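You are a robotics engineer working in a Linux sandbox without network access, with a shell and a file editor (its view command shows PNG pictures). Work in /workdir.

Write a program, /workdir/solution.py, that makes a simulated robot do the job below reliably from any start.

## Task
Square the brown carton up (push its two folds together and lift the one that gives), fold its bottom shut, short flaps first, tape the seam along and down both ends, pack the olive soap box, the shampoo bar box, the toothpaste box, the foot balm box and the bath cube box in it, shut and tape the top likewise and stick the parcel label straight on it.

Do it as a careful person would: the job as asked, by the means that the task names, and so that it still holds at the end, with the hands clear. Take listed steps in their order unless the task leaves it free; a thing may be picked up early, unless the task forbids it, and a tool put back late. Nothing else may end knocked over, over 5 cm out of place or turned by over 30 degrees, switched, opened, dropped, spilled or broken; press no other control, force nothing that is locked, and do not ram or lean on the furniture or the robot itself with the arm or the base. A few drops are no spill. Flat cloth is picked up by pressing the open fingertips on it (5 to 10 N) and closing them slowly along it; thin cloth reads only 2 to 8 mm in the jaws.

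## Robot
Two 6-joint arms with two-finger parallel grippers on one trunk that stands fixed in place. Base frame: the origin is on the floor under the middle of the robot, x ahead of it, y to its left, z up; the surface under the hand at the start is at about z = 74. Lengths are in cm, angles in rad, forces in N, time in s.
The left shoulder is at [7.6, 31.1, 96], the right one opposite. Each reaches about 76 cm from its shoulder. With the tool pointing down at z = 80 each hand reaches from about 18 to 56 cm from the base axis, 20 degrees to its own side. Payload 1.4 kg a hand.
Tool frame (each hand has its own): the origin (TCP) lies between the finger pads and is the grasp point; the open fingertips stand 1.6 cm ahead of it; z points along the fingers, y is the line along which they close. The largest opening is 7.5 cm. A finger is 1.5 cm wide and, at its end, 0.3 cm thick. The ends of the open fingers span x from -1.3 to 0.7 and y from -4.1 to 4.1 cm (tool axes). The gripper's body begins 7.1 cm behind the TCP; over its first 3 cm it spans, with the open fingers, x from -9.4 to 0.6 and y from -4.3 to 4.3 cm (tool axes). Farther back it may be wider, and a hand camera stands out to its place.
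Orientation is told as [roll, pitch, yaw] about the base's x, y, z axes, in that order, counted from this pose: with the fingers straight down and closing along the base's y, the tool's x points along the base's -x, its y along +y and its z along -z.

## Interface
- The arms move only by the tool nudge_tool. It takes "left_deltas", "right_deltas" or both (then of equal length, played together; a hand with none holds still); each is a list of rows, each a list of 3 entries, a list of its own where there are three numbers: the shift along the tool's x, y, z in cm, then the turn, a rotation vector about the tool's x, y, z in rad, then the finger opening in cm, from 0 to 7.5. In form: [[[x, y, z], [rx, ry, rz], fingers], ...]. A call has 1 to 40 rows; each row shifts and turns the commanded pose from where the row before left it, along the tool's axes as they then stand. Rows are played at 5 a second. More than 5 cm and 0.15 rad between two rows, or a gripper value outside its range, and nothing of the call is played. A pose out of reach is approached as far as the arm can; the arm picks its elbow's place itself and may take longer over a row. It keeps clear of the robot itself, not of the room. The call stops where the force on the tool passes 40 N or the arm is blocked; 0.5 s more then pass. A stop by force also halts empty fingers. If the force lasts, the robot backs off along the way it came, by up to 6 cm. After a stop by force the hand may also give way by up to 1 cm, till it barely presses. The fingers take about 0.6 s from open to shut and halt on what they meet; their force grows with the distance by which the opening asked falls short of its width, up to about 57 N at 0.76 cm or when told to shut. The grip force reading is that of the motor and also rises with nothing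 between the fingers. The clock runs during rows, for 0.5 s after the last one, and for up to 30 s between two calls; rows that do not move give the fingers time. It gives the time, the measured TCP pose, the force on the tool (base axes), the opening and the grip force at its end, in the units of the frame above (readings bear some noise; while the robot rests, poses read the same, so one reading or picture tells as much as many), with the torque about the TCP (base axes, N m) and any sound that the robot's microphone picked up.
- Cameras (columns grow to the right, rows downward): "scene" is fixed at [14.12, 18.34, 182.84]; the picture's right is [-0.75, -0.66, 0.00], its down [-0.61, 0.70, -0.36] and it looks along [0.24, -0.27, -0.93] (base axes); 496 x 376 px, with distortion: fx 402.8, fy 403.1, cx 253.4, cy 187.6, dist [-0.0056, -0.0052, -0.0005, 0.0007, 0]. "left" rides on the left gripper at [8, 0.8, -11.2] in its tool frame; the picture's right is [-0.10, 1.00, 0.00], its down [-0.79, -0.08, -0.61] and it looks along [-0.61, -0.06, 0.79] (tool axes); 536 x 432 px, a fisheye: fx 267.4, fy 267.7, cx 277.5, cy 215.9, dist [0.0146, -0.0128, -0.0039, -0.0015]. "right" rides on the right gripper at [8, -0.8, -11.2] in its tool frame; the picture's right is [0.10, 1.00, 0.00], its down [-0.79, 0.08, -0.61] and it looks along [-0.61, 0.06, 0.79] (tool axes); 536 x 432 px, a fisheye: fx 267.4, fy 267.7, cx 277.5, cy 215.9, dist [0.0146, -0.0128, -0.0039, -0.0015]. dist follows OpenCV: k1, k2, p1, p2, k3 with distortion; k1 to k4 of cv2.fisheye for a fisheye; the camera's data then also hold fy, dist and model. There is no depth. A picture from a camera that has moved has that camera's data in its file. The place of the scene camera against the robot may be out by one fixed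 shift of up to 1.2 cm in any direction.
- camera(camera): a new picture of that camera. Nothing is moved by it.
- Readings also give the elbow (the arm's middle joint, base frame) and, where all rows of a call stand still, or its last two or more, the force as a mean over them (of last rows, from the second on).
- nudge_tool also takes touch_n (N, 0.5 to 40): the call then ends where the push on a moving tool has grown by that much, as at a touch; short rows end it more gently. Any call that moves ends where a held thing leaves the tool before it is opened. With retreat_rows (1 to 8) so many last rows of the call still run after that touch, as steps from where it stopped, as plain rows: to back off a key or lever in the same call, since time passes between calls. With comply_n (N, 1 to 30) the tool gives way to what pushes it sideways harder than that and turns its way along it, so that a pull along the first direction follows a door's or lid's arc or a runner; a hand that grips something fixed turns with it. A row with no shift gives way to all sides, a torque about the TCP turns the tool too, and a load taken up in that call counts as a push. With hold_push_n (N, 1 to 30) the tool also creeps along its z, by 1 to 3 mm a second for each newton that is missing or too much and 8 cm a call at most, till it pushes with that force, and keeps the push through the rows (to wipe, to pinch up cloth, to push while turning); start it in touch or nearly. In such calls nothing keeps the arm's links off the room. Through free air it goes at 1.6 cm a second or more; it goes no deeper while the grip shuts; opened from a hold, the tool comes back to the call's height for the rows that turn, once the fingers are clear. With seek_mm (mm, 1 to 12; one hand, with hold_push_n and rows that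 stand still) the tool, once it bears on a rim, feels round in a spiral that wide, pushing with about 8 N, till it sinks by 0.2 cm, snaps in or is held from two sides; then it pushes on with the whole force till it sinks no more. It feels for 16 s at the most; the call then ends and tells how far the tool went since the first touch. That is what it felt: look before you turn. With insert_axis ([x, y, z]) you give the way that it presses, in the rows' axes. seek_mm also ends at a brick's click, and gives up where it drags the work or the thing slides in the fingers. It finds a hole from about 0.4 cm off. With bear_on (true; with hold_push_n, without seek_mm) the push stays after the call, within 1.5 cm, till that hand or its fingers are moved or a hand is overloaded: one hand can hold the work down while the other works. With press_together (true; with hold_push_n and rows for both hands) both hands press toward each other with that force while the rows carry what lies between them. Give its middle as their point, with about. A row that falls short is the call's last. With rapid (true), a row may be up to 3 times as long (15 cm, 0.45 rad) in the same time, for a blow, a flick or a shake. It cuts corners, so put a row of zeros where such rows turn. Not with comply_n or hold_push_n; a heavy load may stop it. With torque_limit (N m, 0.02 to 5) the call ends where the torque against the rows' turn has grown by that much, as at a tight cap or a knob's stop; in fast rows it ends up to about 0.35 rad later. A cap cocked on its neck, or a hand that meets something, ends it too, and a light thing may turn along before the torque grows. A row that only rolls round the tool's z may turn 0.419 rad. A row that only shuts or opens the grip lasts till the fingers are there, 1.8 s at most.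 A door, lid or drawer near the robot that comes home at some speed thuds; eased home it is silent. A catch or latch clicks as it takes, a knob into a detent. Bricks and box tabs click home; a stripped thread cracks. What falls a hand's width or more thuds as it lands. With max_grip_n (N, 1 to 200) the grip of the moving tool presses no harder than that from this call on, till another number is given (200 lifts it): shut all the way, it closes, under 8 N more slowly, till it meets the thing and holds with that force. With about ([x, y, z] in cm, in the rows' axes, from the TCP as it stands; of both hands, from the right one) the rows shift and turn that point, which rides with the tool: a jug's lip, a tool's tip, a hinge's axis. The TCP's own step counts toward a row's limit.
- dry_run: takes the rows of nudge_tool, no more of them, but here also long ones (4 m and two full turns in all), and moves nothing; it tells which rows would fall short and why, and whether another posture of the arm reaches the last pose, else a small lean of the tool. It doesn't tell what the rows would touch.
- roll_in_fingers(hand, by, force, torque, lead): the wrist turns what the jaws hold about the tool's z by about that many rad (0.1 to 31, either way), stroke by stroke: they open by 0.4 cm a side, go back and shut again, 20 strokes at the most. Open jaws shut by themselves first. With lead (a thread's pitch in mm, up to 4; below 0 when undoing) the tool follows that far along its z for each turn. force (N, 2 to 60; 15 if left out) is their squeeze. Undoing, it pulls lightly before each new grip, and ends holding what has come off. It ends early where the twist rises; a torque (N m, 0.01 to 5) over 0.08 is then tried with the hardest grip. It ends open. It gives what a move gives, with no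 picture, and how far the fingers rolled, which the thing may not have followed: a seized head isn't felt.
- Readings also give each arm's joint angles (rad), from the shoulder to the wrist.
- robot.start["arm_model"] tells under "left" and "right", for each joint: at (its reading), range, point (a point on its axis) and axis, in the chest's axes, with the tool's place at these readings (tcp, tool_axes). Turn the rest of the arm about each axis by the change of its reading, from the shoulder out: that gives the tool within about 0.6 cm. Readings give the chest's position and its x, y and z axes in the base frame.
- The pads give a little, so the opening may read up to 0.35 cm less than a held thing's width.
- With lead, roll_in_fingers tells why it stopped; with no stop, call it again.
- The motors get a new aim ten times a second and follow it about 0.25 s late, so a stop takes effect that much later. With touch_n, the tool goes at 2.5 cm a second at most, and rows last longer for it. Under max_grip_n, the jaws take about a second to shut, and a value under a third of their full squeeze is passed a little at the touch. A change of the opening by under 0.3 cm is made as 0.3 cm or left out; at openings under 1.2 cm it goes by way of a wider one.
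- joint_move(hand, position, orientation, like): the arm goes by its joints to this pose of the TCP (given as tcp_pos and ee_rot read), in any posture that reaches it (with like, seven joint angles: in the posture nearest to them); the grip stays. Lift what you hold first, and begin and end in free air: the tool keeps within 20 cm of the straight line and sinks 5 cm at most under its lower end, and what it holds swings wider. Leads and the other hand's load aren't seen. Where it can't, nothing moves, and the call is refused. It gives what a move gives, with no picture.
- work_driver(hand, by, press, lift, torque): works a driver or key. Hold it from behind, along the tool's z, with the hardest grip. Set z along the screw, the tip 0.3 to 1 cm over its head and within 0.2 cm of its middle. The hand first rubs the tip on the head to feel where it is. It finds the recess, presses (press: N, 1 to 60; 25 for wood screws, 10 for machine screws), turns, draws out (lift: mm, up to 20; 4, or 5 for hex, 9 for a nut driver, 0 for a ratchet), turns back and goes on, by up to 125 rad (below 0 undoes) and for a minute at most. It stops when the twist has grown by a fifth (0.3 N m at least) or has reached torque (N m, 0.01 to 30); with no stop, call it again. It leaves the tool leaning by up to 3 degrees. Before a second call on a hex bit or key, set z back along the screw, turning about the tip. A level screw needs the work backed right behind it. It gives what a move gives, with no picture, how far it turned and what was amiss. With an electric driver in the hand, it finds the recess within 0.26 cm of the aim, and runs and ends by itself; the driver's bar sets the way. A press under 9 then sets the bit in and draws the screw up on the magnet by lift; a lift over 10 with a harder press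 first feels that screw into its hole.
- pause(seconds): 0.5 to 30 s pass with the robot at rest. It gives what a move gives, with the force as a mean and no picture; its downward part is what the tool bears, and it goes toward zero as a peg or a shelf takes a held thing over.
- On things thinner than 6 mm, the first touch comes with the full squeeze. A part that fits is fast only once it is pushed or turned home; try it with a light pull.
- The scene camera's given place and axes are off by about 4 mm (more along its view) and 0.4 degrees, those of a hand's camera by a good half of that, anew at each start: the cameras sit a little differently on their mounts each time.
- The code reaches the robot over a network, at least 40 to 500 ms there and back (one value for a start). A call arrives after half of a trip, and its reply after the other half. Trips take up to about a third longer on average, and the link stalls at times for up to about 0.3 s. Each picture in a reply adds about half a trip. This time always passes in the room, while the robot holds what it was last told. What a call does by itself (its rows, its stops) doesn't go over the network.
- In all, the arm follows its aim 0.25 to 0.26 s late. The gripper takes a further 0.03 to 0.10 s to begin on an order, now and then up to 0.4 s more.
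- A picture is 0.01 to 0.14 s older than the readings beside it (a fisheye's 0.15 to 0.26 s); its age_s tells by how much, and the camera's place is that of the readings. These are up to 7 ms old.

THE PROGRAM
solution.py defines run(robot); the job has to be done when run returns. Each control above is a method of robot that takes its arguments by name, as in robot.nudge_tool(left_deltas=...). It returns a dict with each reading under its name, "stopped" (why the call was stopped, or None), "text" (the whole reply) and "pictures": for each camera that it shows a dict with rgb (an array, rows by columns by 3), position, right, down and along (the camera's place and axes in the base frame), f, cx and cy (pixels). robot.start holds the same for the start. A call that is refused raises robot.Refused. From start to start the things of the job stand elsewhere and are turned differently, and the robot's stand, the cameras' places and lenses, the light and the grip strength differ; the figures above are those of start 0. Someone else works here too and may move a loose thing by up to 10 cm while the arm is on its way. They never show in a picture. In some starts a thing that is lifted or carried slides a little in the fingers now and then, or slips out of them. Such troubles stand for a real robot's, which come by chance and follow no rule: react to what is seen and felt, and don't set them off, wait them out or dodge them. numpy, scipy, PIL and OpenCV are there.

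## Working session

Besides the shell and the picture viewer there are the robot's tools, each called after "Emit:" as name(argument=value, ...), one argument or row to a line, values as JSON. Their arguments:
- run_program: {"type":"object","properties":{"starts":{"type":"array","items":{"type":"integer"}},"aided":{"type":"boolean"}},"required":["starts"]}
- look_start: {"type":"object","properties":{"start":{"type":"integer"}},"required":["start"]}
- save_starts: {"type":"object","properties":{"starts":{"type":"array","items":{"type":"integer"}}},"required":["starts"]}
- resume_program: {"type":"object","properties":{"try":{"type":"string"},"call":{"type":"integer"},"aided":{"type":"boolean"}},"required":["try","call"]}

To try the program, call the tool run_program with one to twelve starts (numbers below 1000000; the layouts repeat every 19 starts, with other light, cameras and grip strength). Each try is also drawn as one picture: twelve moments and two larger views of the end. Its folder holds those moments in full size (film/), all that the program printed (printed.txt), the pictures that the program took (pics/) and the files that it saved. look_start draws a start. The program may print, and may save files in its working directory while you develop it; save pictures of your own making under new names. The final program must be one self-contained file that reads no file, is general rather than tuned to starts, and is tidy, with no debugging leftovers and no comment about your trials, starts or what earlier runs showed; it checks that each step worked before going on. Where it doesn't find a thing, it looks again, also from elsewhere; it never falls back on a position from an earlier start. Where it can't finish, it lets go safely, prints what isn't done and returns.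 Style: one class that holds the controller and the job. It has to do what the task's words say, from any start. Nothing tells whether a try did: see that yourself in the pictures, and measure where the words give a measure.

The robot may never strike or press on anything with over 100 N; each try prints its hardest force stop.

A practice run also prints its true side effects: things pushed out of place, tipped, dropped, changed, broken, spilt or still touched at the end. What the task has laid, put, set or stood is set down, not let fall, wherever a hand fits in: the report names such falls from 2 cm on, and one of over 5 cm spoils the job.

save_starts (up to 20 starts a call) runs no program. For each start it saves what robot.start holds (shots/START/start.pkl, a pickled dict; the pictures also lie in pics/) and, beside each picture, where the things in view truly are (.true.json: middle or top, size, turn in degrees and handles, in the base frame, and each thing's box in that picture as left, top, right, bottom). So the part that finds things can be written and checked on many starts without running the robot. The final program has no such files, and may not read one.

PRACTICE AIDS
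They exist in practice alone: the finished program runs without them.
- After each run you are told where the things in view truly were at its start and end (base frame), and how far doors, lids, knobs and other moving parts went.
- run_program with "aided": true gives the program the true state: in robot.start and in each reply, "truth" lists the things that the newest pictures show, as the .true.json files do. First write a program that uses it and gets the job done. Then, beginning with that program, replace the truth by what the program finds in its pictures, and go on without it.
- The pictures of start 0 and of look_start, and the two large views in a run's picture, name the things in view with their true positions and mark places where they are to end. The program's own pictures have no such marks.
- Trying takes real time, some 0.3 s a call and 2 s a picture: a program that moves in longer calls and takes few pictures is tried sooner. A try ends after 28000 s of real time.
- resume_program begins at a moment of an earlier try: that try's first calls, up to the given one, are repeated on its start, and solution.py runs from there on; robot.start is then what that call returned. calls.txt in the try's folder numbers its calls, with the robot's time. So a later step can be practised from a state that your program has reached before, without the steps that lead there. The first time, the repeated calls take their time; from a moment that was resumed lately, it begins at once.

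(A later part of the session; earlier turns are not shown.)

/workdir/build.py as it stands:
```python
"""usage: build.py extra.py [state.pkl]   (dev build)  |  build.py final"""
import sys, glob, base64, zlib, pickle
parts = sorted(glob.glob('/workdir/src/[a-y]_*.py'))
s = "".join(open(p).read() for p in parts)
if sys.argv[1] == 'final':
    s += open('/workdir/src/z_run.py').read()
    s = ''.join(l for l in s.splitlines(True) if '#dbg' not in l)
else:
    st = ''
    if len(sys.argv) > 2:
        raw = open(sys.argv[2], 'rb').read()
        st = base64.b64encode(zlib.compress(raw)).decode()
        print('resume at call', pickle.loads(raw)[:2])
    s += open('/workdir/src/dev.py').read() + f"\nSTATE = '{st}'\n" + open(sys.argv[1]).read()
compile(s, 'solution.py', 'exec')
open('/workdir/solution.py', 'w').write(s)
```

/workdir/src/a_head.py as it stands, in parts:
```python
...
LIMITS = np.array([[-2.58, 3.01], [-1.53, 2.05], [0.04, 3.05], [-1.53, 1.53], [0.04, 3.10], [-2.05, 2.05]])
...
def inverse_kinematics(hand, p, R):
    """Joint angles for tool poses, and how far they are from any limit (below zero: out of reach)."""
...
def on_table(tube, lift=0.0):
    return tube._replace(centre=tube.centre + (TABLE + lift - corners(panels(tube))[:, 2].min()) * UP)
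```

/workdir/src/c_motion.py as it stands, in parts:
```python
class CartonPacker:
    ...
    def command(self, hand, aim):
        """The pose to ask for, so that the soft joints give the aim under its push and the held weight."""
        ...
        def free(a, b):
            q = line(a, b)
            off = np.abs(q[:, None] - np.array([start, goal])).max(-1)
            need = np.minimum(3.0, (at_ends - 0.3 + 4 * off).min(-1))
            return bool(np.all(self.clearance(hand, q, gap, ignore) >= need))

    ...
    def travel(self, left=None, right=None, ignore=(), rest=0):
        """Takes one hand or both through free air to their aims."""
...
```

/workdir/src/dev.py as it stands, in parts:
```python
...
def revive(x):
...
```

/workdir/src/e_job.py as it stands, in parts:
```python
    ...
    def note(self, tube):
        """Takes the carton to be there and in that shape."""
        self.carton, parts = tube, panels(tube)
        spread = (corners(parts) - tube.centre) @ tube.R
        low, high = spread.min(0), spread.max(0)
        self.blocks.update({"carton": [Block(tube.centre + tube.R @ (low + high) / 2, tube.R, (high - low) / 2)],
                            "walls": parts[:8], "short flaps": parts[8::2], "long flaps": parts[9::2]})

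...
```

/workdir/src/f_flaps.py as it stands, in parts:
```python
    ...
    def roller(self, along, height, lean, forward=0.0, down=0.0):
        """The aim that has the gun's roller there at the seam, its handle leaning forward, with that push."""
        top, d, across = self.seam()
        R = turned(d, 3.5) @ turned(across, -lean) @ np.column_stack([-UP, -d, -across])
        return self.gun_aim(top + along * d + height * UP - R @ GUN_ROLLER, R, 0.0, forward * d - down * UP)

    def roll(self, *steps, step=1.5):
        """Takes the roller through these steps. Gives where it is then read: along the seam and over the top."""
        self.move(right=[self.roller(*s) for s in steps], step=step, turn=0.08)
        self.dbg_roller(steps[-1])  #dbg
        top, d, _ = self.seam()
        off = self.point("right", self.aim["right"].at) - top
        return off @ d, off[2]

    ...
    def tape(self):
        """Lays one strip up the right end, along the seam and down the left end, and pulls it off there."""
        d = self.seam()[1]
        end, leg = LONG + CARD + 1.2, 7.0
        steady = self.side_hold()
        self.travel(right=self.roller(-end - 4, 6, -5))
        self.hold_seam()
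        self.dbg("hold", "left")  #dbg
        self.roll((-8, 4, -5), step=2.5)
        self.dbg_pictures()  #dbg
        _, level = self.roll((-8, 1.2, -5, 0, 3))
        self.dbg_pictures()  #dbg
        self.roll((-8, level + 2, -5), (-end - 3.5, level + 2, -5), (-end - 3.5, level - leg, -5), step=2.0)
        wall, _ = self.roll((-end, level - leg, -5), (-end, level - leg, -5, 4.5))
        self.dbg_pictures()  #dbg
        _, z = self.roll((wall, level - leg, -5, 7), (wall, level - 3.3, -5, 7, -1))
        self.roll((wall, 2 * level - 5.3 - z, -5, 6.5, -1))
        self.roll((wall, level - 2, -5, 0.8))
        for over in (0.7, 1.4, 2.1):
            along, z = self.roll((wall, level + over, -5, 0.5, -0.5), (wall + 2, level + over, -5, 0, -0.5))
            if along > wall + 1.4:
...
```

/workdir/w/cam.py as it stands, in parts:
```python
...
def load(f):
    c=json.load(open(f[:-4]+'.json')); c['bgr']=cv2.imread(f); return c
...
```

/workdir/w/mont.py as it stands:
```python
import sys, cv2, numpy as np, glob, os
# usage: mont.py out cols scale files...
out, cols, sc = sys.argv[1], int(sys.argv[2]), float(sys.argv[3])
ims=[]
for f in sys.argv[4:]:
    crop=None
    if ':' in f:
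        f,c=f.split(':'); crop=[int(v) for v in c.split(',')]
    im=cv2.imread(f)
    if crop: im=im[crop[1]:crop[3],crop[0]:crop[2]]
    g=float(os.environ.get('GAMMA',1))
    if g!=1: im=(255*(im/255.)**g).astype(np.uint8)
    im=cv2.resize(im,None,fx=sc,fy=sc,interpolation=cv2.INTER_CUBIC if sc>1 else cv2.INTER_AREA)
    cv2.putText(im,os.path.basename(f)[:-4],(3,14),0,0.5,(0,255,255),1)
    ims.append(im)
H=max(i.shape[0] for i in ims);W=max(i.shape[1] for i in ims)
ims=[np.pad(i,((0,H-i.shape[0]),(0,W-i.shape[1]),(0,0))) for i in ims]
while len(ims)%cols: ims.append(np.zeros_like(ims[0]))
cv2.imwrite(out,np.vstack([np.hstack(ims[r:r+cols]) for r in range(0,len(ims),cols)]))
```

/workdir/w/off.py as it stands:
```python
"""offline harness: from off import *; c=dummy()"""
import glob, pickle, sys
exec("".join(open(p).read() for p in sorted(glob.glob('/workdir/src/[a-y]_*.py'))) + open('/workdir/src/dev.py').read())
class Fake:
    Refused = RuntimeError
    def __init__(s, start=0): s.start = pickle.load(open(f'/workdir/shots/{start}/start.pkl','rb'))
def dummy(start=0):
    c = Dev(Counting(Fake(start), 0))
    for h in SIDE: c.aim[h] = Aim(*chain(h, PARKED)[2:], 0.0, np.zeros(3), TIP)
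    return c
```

```bash
cd /workdir; cat > w/s10.py <<'EOF'
from off import *
import pickle
n,name,state,last=pickle.load(open('/workdir/runs/057_start17/state_gun.pkl','rb'))
c=dummy(); c.__dict__.update(revive(state)); c.last=last
for shut in (False,True):
  c.note(on_table(c.carton._replace(shut=shut)))
  for lean in (-5,5):
    print("lean",lean)
    for h in (6,4,3,1.2,-2,-6):
        row=[]
        for al in (-18,-16.5,-15,-13,-11,-8,-4):
            r=c.roller(al,h,lean); q,m=inverse_kinematics("right",*c.command("right",r)); row.append(f"{m:5.2f}/{np.minimum(q-LIMITS[:,0],LIMITS[:,1]-q).argmin()+1}")
        print(h,*row)
EOF
cd w; python3 s10.py
```

```text
lean -5
6  0.00/3  0.00/3  0.00/3  0.02/3  0.14/5  0.32/5  0.53/5
4  0.00/3  0.00/3  0.03/3  0.15/5  0.28/5  0.46/5  0.59/5
3  0.00/3  0.00/3  0.09/3  0.22/5  0.35/5  0.53/5  0.59/5
1.2  0.00/3  0.10/5  0.20/5  0.33/5  0.46/5  0.54/5  0.59/5
-2  0.18/5  0.28/5  0.39/5  0.50/5  0.51/5  0.54/5  0.59/5
-6  0.39/5  0.47/5  0.48/5  0.50/5  0.51/5  0.54/5  0.59/5
lean 5
6  0.02/3  0.10/3  0.19/5  0.30/5  0.41/5  0.56/5  0.69/5
4  0.15/5  0.24/5  0.33/5  0.44/5  0.55/5  0.64/5  0.69/5
3  0.21/5  0.30/5  0.40/5  0.51/5  0.61/5  0.64/5  0.69/5
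1.2  0.33/5  0.42/5  0.52/5  0.58/5  0.61/5  0.64/5  0.69/5
-2  0.53/5  0.55/5  0.56/5  0.58/5  0.61/5  0.64/5  0.69/5
-6  0.54/5  0.55/5  0.56/5  0.58/5  0.61/5  0.64/5  0.69/5
lean -5
6  0.17/5  0.27/5  0.38/5  0.50/5  0.51/5  0.54/5  0.59/5
4  0.27/5  0.38/5  0.48/5  0.50/5  0.51/5  0.54/5  0.59/5
3  0.33/5  0.44/5  0.48/5  0.50/5  0.51/5  0.54/5  0.59/5
1.2  0.42/5  0.47/5  0.48/5  0.50/5  0.51/5  0.54/5  0.59/5
-2  0.45/5  0.47/5  0.48/5  0.50/5  0.51/5  0.54/5  0.59/5
-6  0.45/5  0.47/5  0.48/5  0.50/5  0.51/5  0.54/5  0.59/5
lean 5
6  0.52/5  0.55/5  0.56/5  0.58/5  0.61/5  0.64/5  0.69/5
4  0.54/5  0.55/5  0.56/5  0.58/5  0.61/5  0.64/5  0.69/5
3  0.54/5  0.55/5  0.56/5  0.58/5  0.61/5  0.64/5  0.69/5
1.2  0.54/5  0.55/5  0.56/5  0.58/5  0.61/5  0.64/5  0.69/5
-2  0.54/5  0.55/5  0.56/5  0.58/5  0.61/5  0.64/5  0.69/5
-6  0.54/5  0.55/5  0.56/5  0.58/5  0.61/5  0.64/5  0.69/5
```

```bash
cd /workdir; python3 - <<'EOF'
p='src/f_flaps.py'; s=open(p).read()
s=s.replace("self.travel(right=self.roller(-end - 4, 6, -5))","self.travel(right=self.roller(-end - 3.5, 4, 8))")
s=s.replace("self.roll((-8, level + 2, -5), (-end - 3.5, level + 2, -5), (-end - 3.5, level - leg, -5), step=2.0)",
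"self.roll((-8, level + 2, -5), (-end - 3.5, level + 2, 6), (-end - 3.5, level - leg, -5), step=2.0)")
open(p,'w').write(s)
EOF
python3 build.py w/e33.py runs/057_start17/state_gun.pkl; python3 w/dry.py
```

```text
resume at call (62, 'gun')
   choose hold the flaps down [(-0.0, 'left', (30,))]
       l: e=(0.0 0.0 0.0) f=(0.0 -0.0 -16.0) g=5.6 
  R66 (-8.0 4.0 -5.0) -> (-8.0 -0.0 4.0) f (-0.0 -0.0 0.0)   
  R69 (-8.0 1.2 -5.0 0.0 3.0) -> (-8.0 -0.0 1.2) f (-0.0 0.0 -3.0)   
  R72 (-16.5 -5.8 -5.0) -> (-16.6 -0.0 -5.8) f (-0.0 0.0 -0.0)   
  R73 (-13.0 -5.8 -5.0 4.5) -> (-13.1 -0.0 -5.8) f (4.5 0.0 0.0)   
  R76 (-13.1 -2.1 -5.0 7.0 -1.0) -> (-13.1 -0.0 -2.1) f (7.0 0.0 1.0)   
  R77 (-13.1 -0.8 -5.0 6.5 -1.0) -> (-13.1 -0.0 -0.8) f (6.5 0.0 1.0)   
  R78 (-13.1 -0.8 -5.0 0.8) -> (-13.1 -0.0 -0.8) f (0.8 0.0 -0.0)   
  R79 (-11.1 1.9 -5.0 0.0 -0.5) -> (-11.1 -0.0 1.9) f (0.0 0.0 0.5)   
  R80 (-11.1 1.2 -5.0 0.5 9.0) -> (-11.1 -0.0 1.2) f (0.5 0.0 -9.0)   
  R81 (-3.6 1.2 -5.0 1.5 12.0) -> (-3.6 -0.0 1.2) f (1.5 -0.0 -12.0)   
       l: e=(0.0 0.0 -0.0) f=(0.0 0.0 -16.0) g=0.0 
  R87 (7.5 1.2 42.0 1.0 9.0) -> (7.5 0.0 1.2) f (1.0 -0.0 -9.0)   
  R90 (9.0 1.2 50.0 1.0 7.5) -> (9.1 -0.0 1.2) f (1.0 -0.0 -7.5)   
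  R91 (10.6 1.2 50.0 1.0 7.0) -> (10.7 -0.0 1.2) f (1.0 -0.0 -7.0)   
  R92 (11.4 1.2 50.0 1.0 7.0) -> (11.5 -0.0 1.2) f (1.0 -0.0 -7.0)   
  R93 (12.2 1.2 50.0 1.0 7.0) -> (12.3 -0.0 1.2) f (1.0 -0.0 -7.0)   
  R94 (13.0 1.2 50.0 1.0 7.0) -> (13.1 -0.0 1.2) f (1.0 -0.0 -7.0)   
  R95 (13.1 -1.0 50.0) -> (13.1 -0.0 -1.0) f (0.0 -0.0 0.0)   
  R96 (13.1 -1.0 50.0 -4.0 0.3) -> (13.1 -0.0 -1.0) f (-4.0 -0.0 -0.3)   
  R97 (13.1 -5.8 50.0 -7.0 1.0) -> (13.1 -0.0 -5.8) f (-7.0 -0.0 -1.0)   
  R100 (14.6 -5.8 40.0) -> (14.6 -0.0 -5.8) f (0.0 -0.0 0.0)   
  R101 (16.1 -4.9 30.0) -> (16.1 0.0 -4.9) f (0.0 -0.0 0.0)   
  R102 (18.1 -4.3 30.0) -> (18.1 -0.0 -4.3) f (0.0 -0.0 0.0)   
  R103 (20.1 -3.7 30.0) -> (20.1 0.0 -3.7) f (0.0 -0.0 0.0)   
  R104 (22.1 -3.1 30.0) -> (22.1 -0.0 -3.1) f (0.0 -0.0 0.0)   
  R105 (24.1 -2.5 30.0) -> (24.1 0.0 -2.5) f (0.0 -0.0 0.0)   
== taped
  see carton (41.2 -6.7 87.1) yaw -32 shear 88 flaps (90 90 90 90) | expected (41.2 -6.7 87.1) -32 88
== back
calls 42 time 81
```

Emit:
resume_program(
  try="057_start17",
  call=62,
  aided=true,
)

```text
start 17: the program ran to its end; ended at 251 s after 52 calls; force stops 0; side effects: none; picture: runs/059_start17/film.png
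truly, at the start (base frame, cm): brown carton middle [44.0, -7.0, 74.2], turned -90.0 degrees; olive soap box middle [37.2, 25.6, 75.5], turned -82.0 degrees; brown carton inside top [39.5, -7.0, 82.3], turned -90.0 degrees; shampoo bar box middle [47.0, 14.9, 75.5], turned 52.0 degrees; toothpaste box middle [51.0, 26.6, 75.5], turned 82.0 degrees; foot balm box middle [61.7, 2.4, 75.8], turned -160.0 degrees; bath cube box middle [64.6, 19.1, 75.6], turned -110.0 degrees; parcel label middle [66.0, -35.0, 81.5], turned -90.0 degrees; brown carton front bottom flap middle [34.9, -7.0, 74.2], turned to 0.0 degrees (shut 90.0, open 0.0); brown carton left bottom flap middle [35.3, -3.5, 74.8], turned to 0.0 degrees (shut 90.0, open 0.0); brown carton back bottom flap middle [34.9, -23.0, 75.1], turned to 0.0 degrees (shut 90.0, open 0.0); brown carton left wall middle [44.0, -3.5, 74.8], turned to 2.0 degrees (shut 90.0, open 0.0); brown carton back wall middle [44.0, -23.0, 75.1], turned to 178.0 degrees (shut 90.0, open 0.0); brown carton front top flap middle [53.1, -7.0, 74.2], turned to 0.0 degrees (shut 90.0, open 0.0); brown carton left top flap middle [52.7, -3.5, 74.8], turned to 0.0 degrees (shut 90.0, open 0.0); brown carton back top flap middle [53.1, -23.0, 75.1], turned to 0.0 degrees (shut 90.0, open 0.0)
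truly, at the end (base frame, cm): brown carton middle [38.1, -14.4, 87.1], turned -26.0 degrees; olive soap box middle [37.2, 25.6, 75.5], turned -82.0 degrees; brown carton inside top [41.7, -7.0, 91.6], turned -26.0 degrees; shampoo bar box middle [47.0, 14.9, 75.5], turned 52.0 degrees; toothpaste box middle [51.0, 26.6, 75.5], turned 82.0 degrees; foot balm box middle [61.7, 2.4, 75.8], turned -160.0 degrees; bath cube box middle [64.6, 19.1, 75.6], turned -110.0 degrees; parcel label middle [66.0, -35.0, 81.5], turned -90.0 degrees
truly, parts that move: brown carton front bottom flap turns from 90 (shut) to 0 (open) degrees: 0 at the start, 0 to 90.5 on the way, 90.5 at the end; brown carton left bottom flap turns from 90 (shut) to 0 (open) degrees: 0 at the start, 0 to 99.2 on the way, 99.2 at the end; brown carton back bottom flap turns from 90 (shut) to 0 (open) degrees: 0 at the start, 0 to 90.6 on the way, 90.5 at the end; brown carton left wall turns from 90 (shut) to 0 (open) degrees: 2 at the start, 2 to 87.9 on the way, 87.6 at the end; brown carton back wall turns from 90 (shut) to 0 (open) degrees: 178 at the start, 92.1 to 178 on the way, 92.4 at the end; brown carton front top flap turns from 90 (shut) to 0 (open) degrees: 0 at the start, 0 to 1 on the way, 1 at the end; brown carton left top flap turns from 90 (shut) to 0 (open) degrees: 0 at the start, -1.3 to 0 on the way, -1.3 at the end; brown carton back top flap turns from 90 (shut) to 0 (open) degrees: 0 at the start, -0.4 to 1.7 on the way, 0.7 at the end
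.4 -0.5 3.6) 85 -141.0
  R69 (-8.0 1.2 -5.0 0.0 3.0) -> (-8.1 -0.1 1.3) f (0.1 0.1 -3.5) [36.6, -13.5, 87.1] -32.0  heard: rip
       TRUE roller (-9.4 -0.4 1.2) 85 -137.0
  R72 (-16.5 -5.7 -5.0) -> (-16.3 -0.1 -5.3) f (0.0 0.4 -0.7) [36.6, -13.5, 87.1] -32.0  heard: snap
  R73 (-13.0 -5.7 -5.0 4.5) -> (-11.7 -0.2 -5.8) f (3.7 -0.4 0.4) [36.6, -13.5, 87.1] -32.0 
       TRUE roller (-13.5 -0.6 -6.1) 85 -153.0
  R76 (-11.7 -2.0 -5.0 7.0 -1.0) -> (-11.3 -0.2 -1.9) f (6.8 -0.3 0.7) [36.5, -13.5, 87.2] -32.0  heard: rip
  R77 (-11.7 -0.7 -5.0 6.5 -1.0) -> (-11.3 -0.2 -0.4) f (6.3 0.4 -0.1) [36.5, -13.5, 87.2] -32.0  heard: rip
  R78 (-11.7 -0.7 -5.0 0.8) -> (-11.9 -0.1 -0.4) f (0.9 0.3 -1.0) [36.6, -13.5, 87.1] -32.0 
  R79 (-9.7 2.0 -5.0 0.0 -0.5) -> (-9.6 0.2 2.2) f (-0.2 -0.9 0.4) [36.6, -13.5, 87.1] -32.0 
  R80 (-9.6 1.3 -5.0 0.5 9.0) -> (-9.5 -0.1 1.1) f (0.4 -0.3 -8.5) [36.6, -13.5, 87.1] -32.0  heard: rip
  R81 (-2.2 1.3 -5.0 1.5 12.0) -> (-2.7 -0.0 1.0) f (1.6 -0.7 -11.0) [36.6, -13.5, 87.1] -32.0  heard: rip
       TRUE roller (-4.0 -0.2 1.2) 86 -129.0
  T86 steady wall=88 bbf=91 fbf=90 lbf=99 rbf=100 ([36.4, -13.7, 87.1], -32.0, 90) 
       l: e=(-0.1 0.6 -0.4) f=(0.7 -2.8 -15.6) g=0.0 
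  R87 (8.9 1.3 42.0 1.0 9.0) -> (9.9 -0.3 0.3) f (-0.1 0.5 -8.4) [36.4, -13.7, 87.1] -32.0  heard: rip, rip
       TRUE roller (9.1 -0.7 1.4) 85 -38.0
  R90 (10.4 1.3 50.0 1.0 7.5) -> (11.8 0.1 0.2) f (-0.9 1.2 -6.9) [36.4, -13.7, 87.1] -32.0  heard: rip
  R91 (12.0 0.2 50.0 1.0 7.0) -> (15.1 -0.1 -3.2) f (-1.9 1.7 -3.8) [36.4, -13.7, 87.1] -32.0 
  R92 (15.1 -2.0 50.0) -> (15.3 0.1 -2.2) f (-0.1 -0.5 0.0) [36.4, -13.7, 87.1] -32.0 
  R93 (15.1 -2.0 50.0 -4.0 0.3) -> (13.0 -1.3 -1.2) f (-2.3 0.2 -0.8) [36.5, -13.7, 87.1] -31.0 
  R94 (13.0 -6.8 50.0 -7.0 1.0) -> (11.3 -1.1 -6.1) f (-6.8 1.1 -2.1) [38.6, -14.6, 87.1] -27.0  heard: rip
       TRUE roller (11.2 -1.4 -5.2) 85 -38.0
  R97 (14.5 -6.8 40.0) -> (14.6 0.1 -6.8) f (-0.1 -0.2 -0.3) [38.6, -14.6, 87.1] -27.0 
  R98 (16.0 -5.9 30.0) -> (16.2 0.5 -5.8) f (0.6 -1.6 0.8) [38.6, -14.6, 87.1] -27.0 
  R99 (18.0 -5.3 30.0) -> (18.3 0.3 -5.1) f (-0.3 -0.4 -0.4) [38.6, -14.6, 87.1] -27.0 
  R100 (20.0 -4.7 30.0) -> (20.4 0.4 -4.5) f (-0.1 -0.8 0.0) [38.6, -14.6, 87.1] -27.0 
  R101 (22.0 -4.1 30.0) -> (22.2 0.2 -3.9) f (-0.1 -0.5 -0.3) [38.6, -14.6, 87.1] -27.0  heard: snap
== taped call 103 t=226
  see carton (41.9 -7.2 87.1) yaw -26 shear 88 flaps (90 90 90 90) | expected (41.2 -6.7 87.1) -32 88
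== back call 114 t=250
```

```bash
cd /workdir; ls runs/059_start17/pics runs/059_start17/*.pkl; head -8 runs/059_start17/printed.txt
```

```text
runs/059_start17/state_back.pkl
runs/059_start17/state_taped.pkl

runs/059_start17/pics:
085_scene.json
085_scene.png
091_left.json
091_left.png
092_scene.json
092_scene.png
094_left.json
094_left.png
095_scene.json
095_scene.png
098_left.json
098_left.png
099_scene.json
099_scene.png
106_left.json
106_left.png
107_scene.json
107_scene.png
113_left.json
113_left.png
114_scene.json
114_scene.png
120_left.json
120_left.png
121_scene.json
121_scene.png
141_scene.json
141_scene.png
   choose hold the flaps down [(-0.0, 'left', (30,))]
  T65 hold wall=88 bbf=90 fbf=90 lbf=99 ltf=-1 rbf=100  ('in', [40.9, -6.5, 91.6], -32.0)
       l: e=(-0.6 0.9 -0.7) f=(0.6 -0.5 -15.6) g=5.54 
  R66 (-8.0 4.0 -5.0) -> (-7.9 -0.1 3.9) f (-0.1 -0.2 0.2)   
       TRUE roller (-9.4 -0.5 3.6) 85 -141.0
  R69 (-8.0 1.2 -5.0 0.0 3.0) -> (-8.1 -0.1 1.3) f (0.1 0.1 -3.5) [36.6, -13.5, 87.1] -32.0  heard: rip
       TRUE roller (-9.4 -0.4 1.2) 85 -137.0
  R72 (-16.5 -5.7 -5.0) -> (-16.3 -0.1 -5.3) f (0.0 0.4 -0.7) [36.6, -13.5, 87.1] -32.0  heard: snap
```

View /workdir/runs/059_start17/film.png

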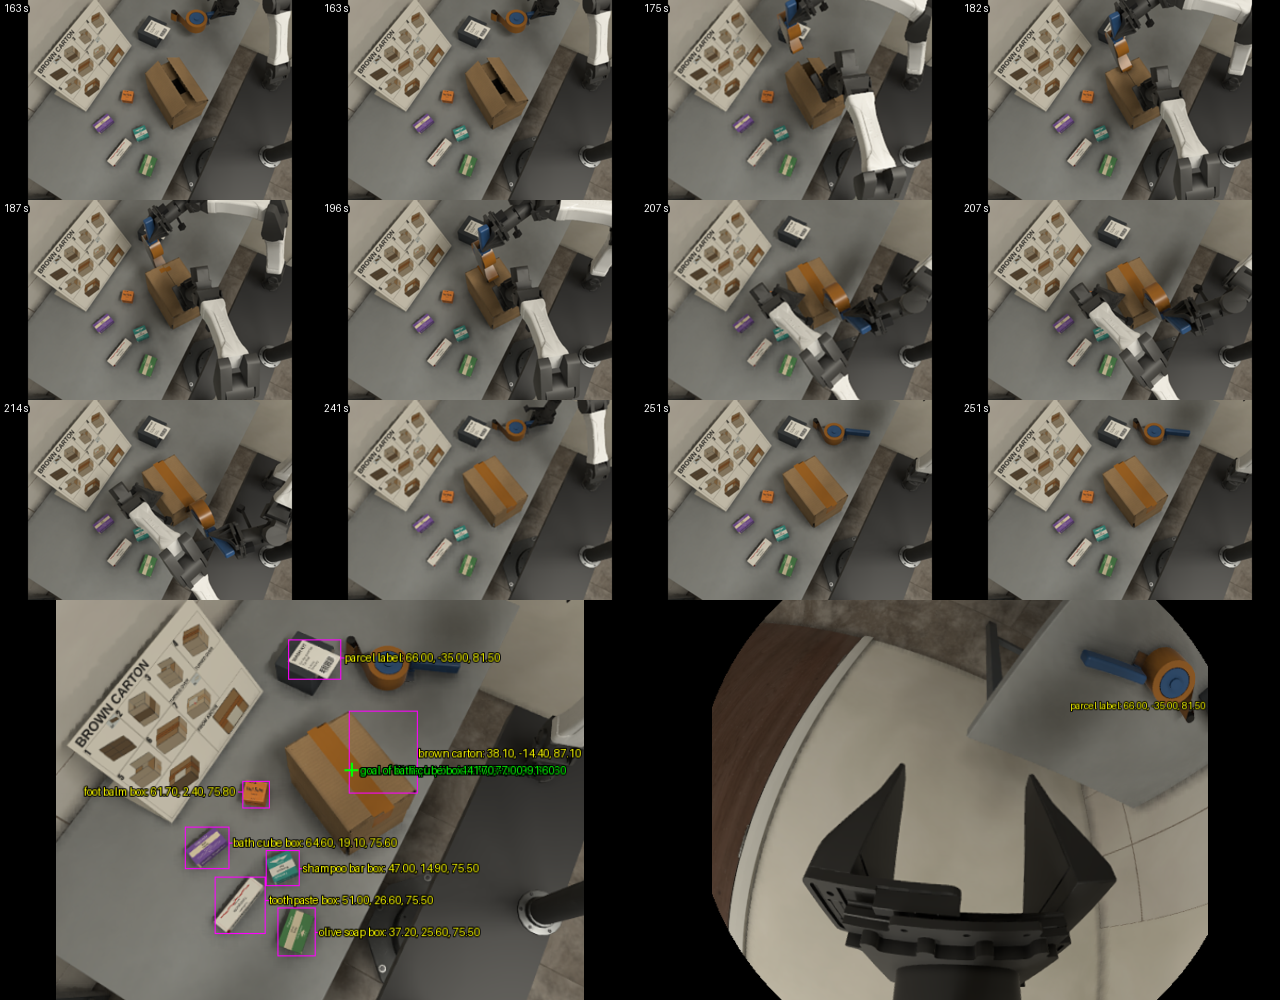

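```bash
cd /workdir; P=runs/059_start17/pics; python3 w/mont.py w/m.png 3 3 $P/099_scene.png:200,70,340,260 $P/121_scene.png:200,70,360,260 $P/141_scene.png:200,70,360,260; python3 w/mont.py w/m2.png 3 0.9 $P/091_left.png $P/094_left.png $P/098_left.png $P/106_left.png $P/113_left.png $P/120_left.png
```

```text
(no output)
```

View /workdir/w/m.png

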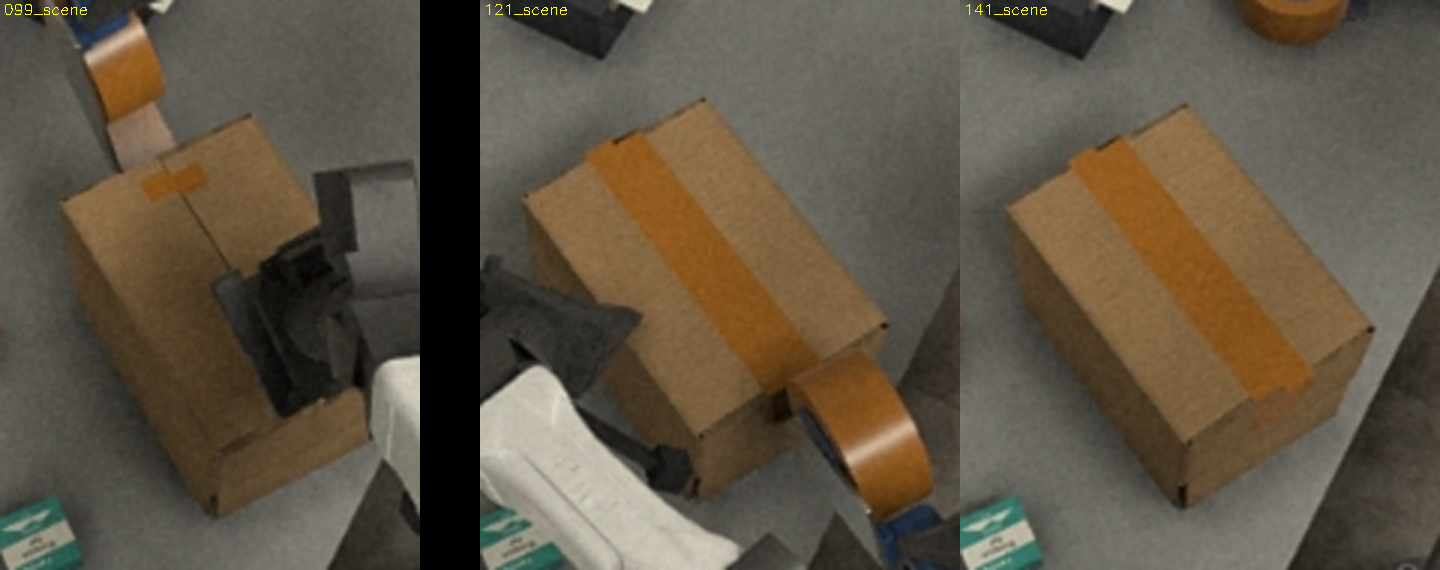

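View /workdir/w/m2.png

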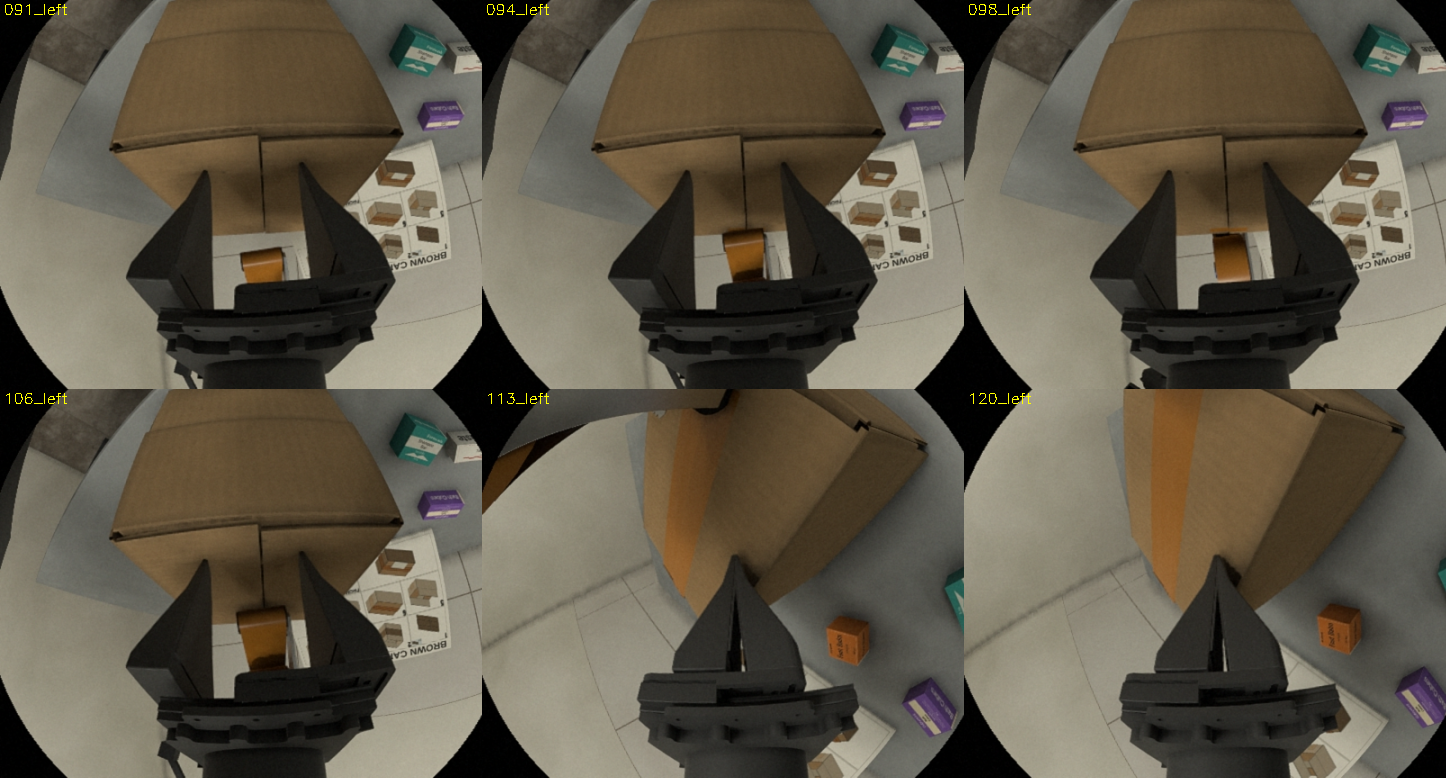

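```bash
cd /workdir
cat w/t5.py; cat w/cam.py
```

```text
import sys; sys.path.insert(0,'/workdir/w')
import numpy as np, cv2, json
from cam import *
tiles=[]
for s in range(19):
    c=load(f'/workdir/shots/{s}/pics/000_scene.png')
    k=3.0
    xs=np.arange(90,-5,-1/k); ys=np.arange(50,-75,-1/k)
    X,Y=np.meshgrid(xs,ys,indexing='ij')
    P=np.stack([X,Y,0*X+74],-1).reshape(-1,3)
    uv=proj(c,P).reshape(X.shape+(2,)).astype(np.float32)
    im=cv2.remap(c['bgr'][...,::-1].copy(),uv[...,0],uv[...,1],cv2.INTER_LINEAR)
    im=(255*(im/255.)**0.7).astype(np.uint8).copy()
    f=lambda x,y:(int((50-y)*k),int((90-x)*k))
    a=np.radians(-32); u=np.array([np.cos(a),np.sin(a)]); n=np.array([-u[1],u[0]]); o=np.array([41,-6])
    cv2.polylines(im,[np.array([f(*(o+i*11.85*u+j*8.35*n)) for i,j in ((1,1),(1,-1),(-1,-1),(-1,1))])],True,(255,0,0),1)
    cv2.polylines(im,[np.array([f(*(o+i*11.85*u+j*n)) for i,j in ((1,8.35),(1,27),(-1,27),(-1,8.35))])],True,(0,255,0),1)
    cv2.line(im,f(*(o+12*u)),f(*(o+25*u)),(255,255,0),2)
    cv2.rectangle(im,f(0,40),f(15,-40),(0,0,255),1)
    cv2.putText(im,str(s),(5,20),0,0.7,(255,255,0),2)
    tiles.append(im)
tiles.append(0*im)
cv2.imwrite('/workdir/w/m.png',np.vstack([np.hstack(tiles[i:i+5]) for i in range(0,20,5)])[...,::-1])
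import numpy as np, json, cv2
from scipy.spatial.transform import Rotation as Rot
def camR(c): 
    M=np.array([c['right'],c['down'],c['along']],float); u,_,v=np.linalg.svd(M); return u@v
def proj(c,P,R=None,pos=None):
    R=camR(c) if R is None else R; pos=np.array(c['position']) if pos is None else pos
    X=(np.atleast_2d(P)-pos)@R.T; d=np.array(c['dist'])
    if c['model']=='fisheye':
        r=np.hypot(X[:,0],X[:,1])+1e-12; t=np.arctan2(r,X[:,2])
        td=t*(1+d[0]*t**2+d[1]*t**4+d[2]*t**6+d[3]*t**8)
        x,y=X[:,0]/r*td,X[:,1]/r*td
    else:
        a,b=X[:,0]/X[:,2],X[:,1]/X[:,2]; r2=a*a+b*b; k=1+d[0]*r2+d[1]*r2*r2+d[4]*r2**3
        x=a*k+2*d[2]*a*b+d[3]*(r2+2*a*a); y=b*k+d[2]*(r2+2*b*b)+2*d[3]*a*b
    return np.column_stack([c['f']*x+c['cx'],c['fy']*y+c['cy']])
def rays(c,uv,R=None):
    R=camR(c) if R is None else R
    uv=np.atleast_2d(uv).astype(float); x=(uv[:,0]-c['cx'])/c['f']; y=(uv[:,1]-c['cy'])/c['fy']; d=np.array(c['dist'])
    if c['model']=='fisheye':
        td=np.hypot(x,y)+1e-12; t=td.copy()
        for _ in range(12): t=td/(1+d[0]*t**2+d[1]*t**4+d[2]*t**6+d[3]*t**8)
        X=np.column_stack([x/td*np.sin(t),y/td*np.sin(t),np.cos(t)])
    else:
        a,b=x.copy(),y.copy()
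        for _ in range(8):
            r2=a*a+b*b; k=1+d[0]*r2+d[1]*r2*r2+d[4]*r2**3
            a,b=(x-2*d[2]*a*b-d[3]*(r2+2*a*a))/k,(y-d[2]*(r2+2*b*b)-2*d[3]*a*b)/k
        X=np.column_stack([a,b,np.ones_like(a)]); X/=np.linalg.norm(X,axis=1)[:,None]
    return X@R
def onplane(c,uv,z,R=None,pos=None):
    r=rays(c,uv,R); p=np.array(c['position']) if pos is None else pos
    return p+r*((z-p[2])/r[:,2])[:,None]
def load(f):
    c=json.load(open(f[:-4]+'.json')); c['bgr']=cv2.imread(f); return c
def ortho(c,o,ex,ey,xr,yr,res=20,R=None,pos=None,grid=0,gamma=1):
    xs=np.arange(xr[0],xr[1],1/res); ys=np.arange(yr[0],yr[1],1/res)
    X,Y=np.meshgrid(xs,ys); P=np.array(o)+X.reshape(-1,1)*np.array(ex)+Y.reshape(-1,1)*np.array(ey)
    uv=proj(c,P,R,pos).reshape(X.shape+(2,)).astype(np.float32)
    im=cv2.remap(c['bgr'],uv[...,0],uv[...,1],cv2.INTER_CUBIC)
    im=(255*(im/255.)**gamma).astype(np.uint8)
    if grid:
        ov=im.copy()
        for x in np.arange(np.ceil(xr[0]/grid)*grid,xr[1],grid):
            u=int((x-xr[0])*res); cv2.line(ov,(u,0),(u,im.shape[0]),(255,255,0),1)
        for y in np.arange(np.ceil(yr[0]/grid)*grid,yr[1],grid):
            v=int((y-yr[0])*res); cv2.line(ov,(0,v),(im.shape[1],v),(255,255,0),1)
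        im=cv2.addWeighted(ov,0.3,im,0.7,0)
        for x in np.arange(np.ceil(xr[0]/grid)*grid,xr[1],grid): cv2.putText(im,f'{x:g}',(int((x-xr[0])*res)+1,10),0,0.35,(0,0,255),1)
        for y in np.arange(np.ceil(yr[0]/grid)*grid,yr[1],grid): cv2.putText(im,f'{y:g}',(0,int((y-yr[0])*res)-1),0,0.35,(0,0,255),1)
    return im
```

```bash
cd /workdir; python3 w/t5.py
```

```text
(no output)
```

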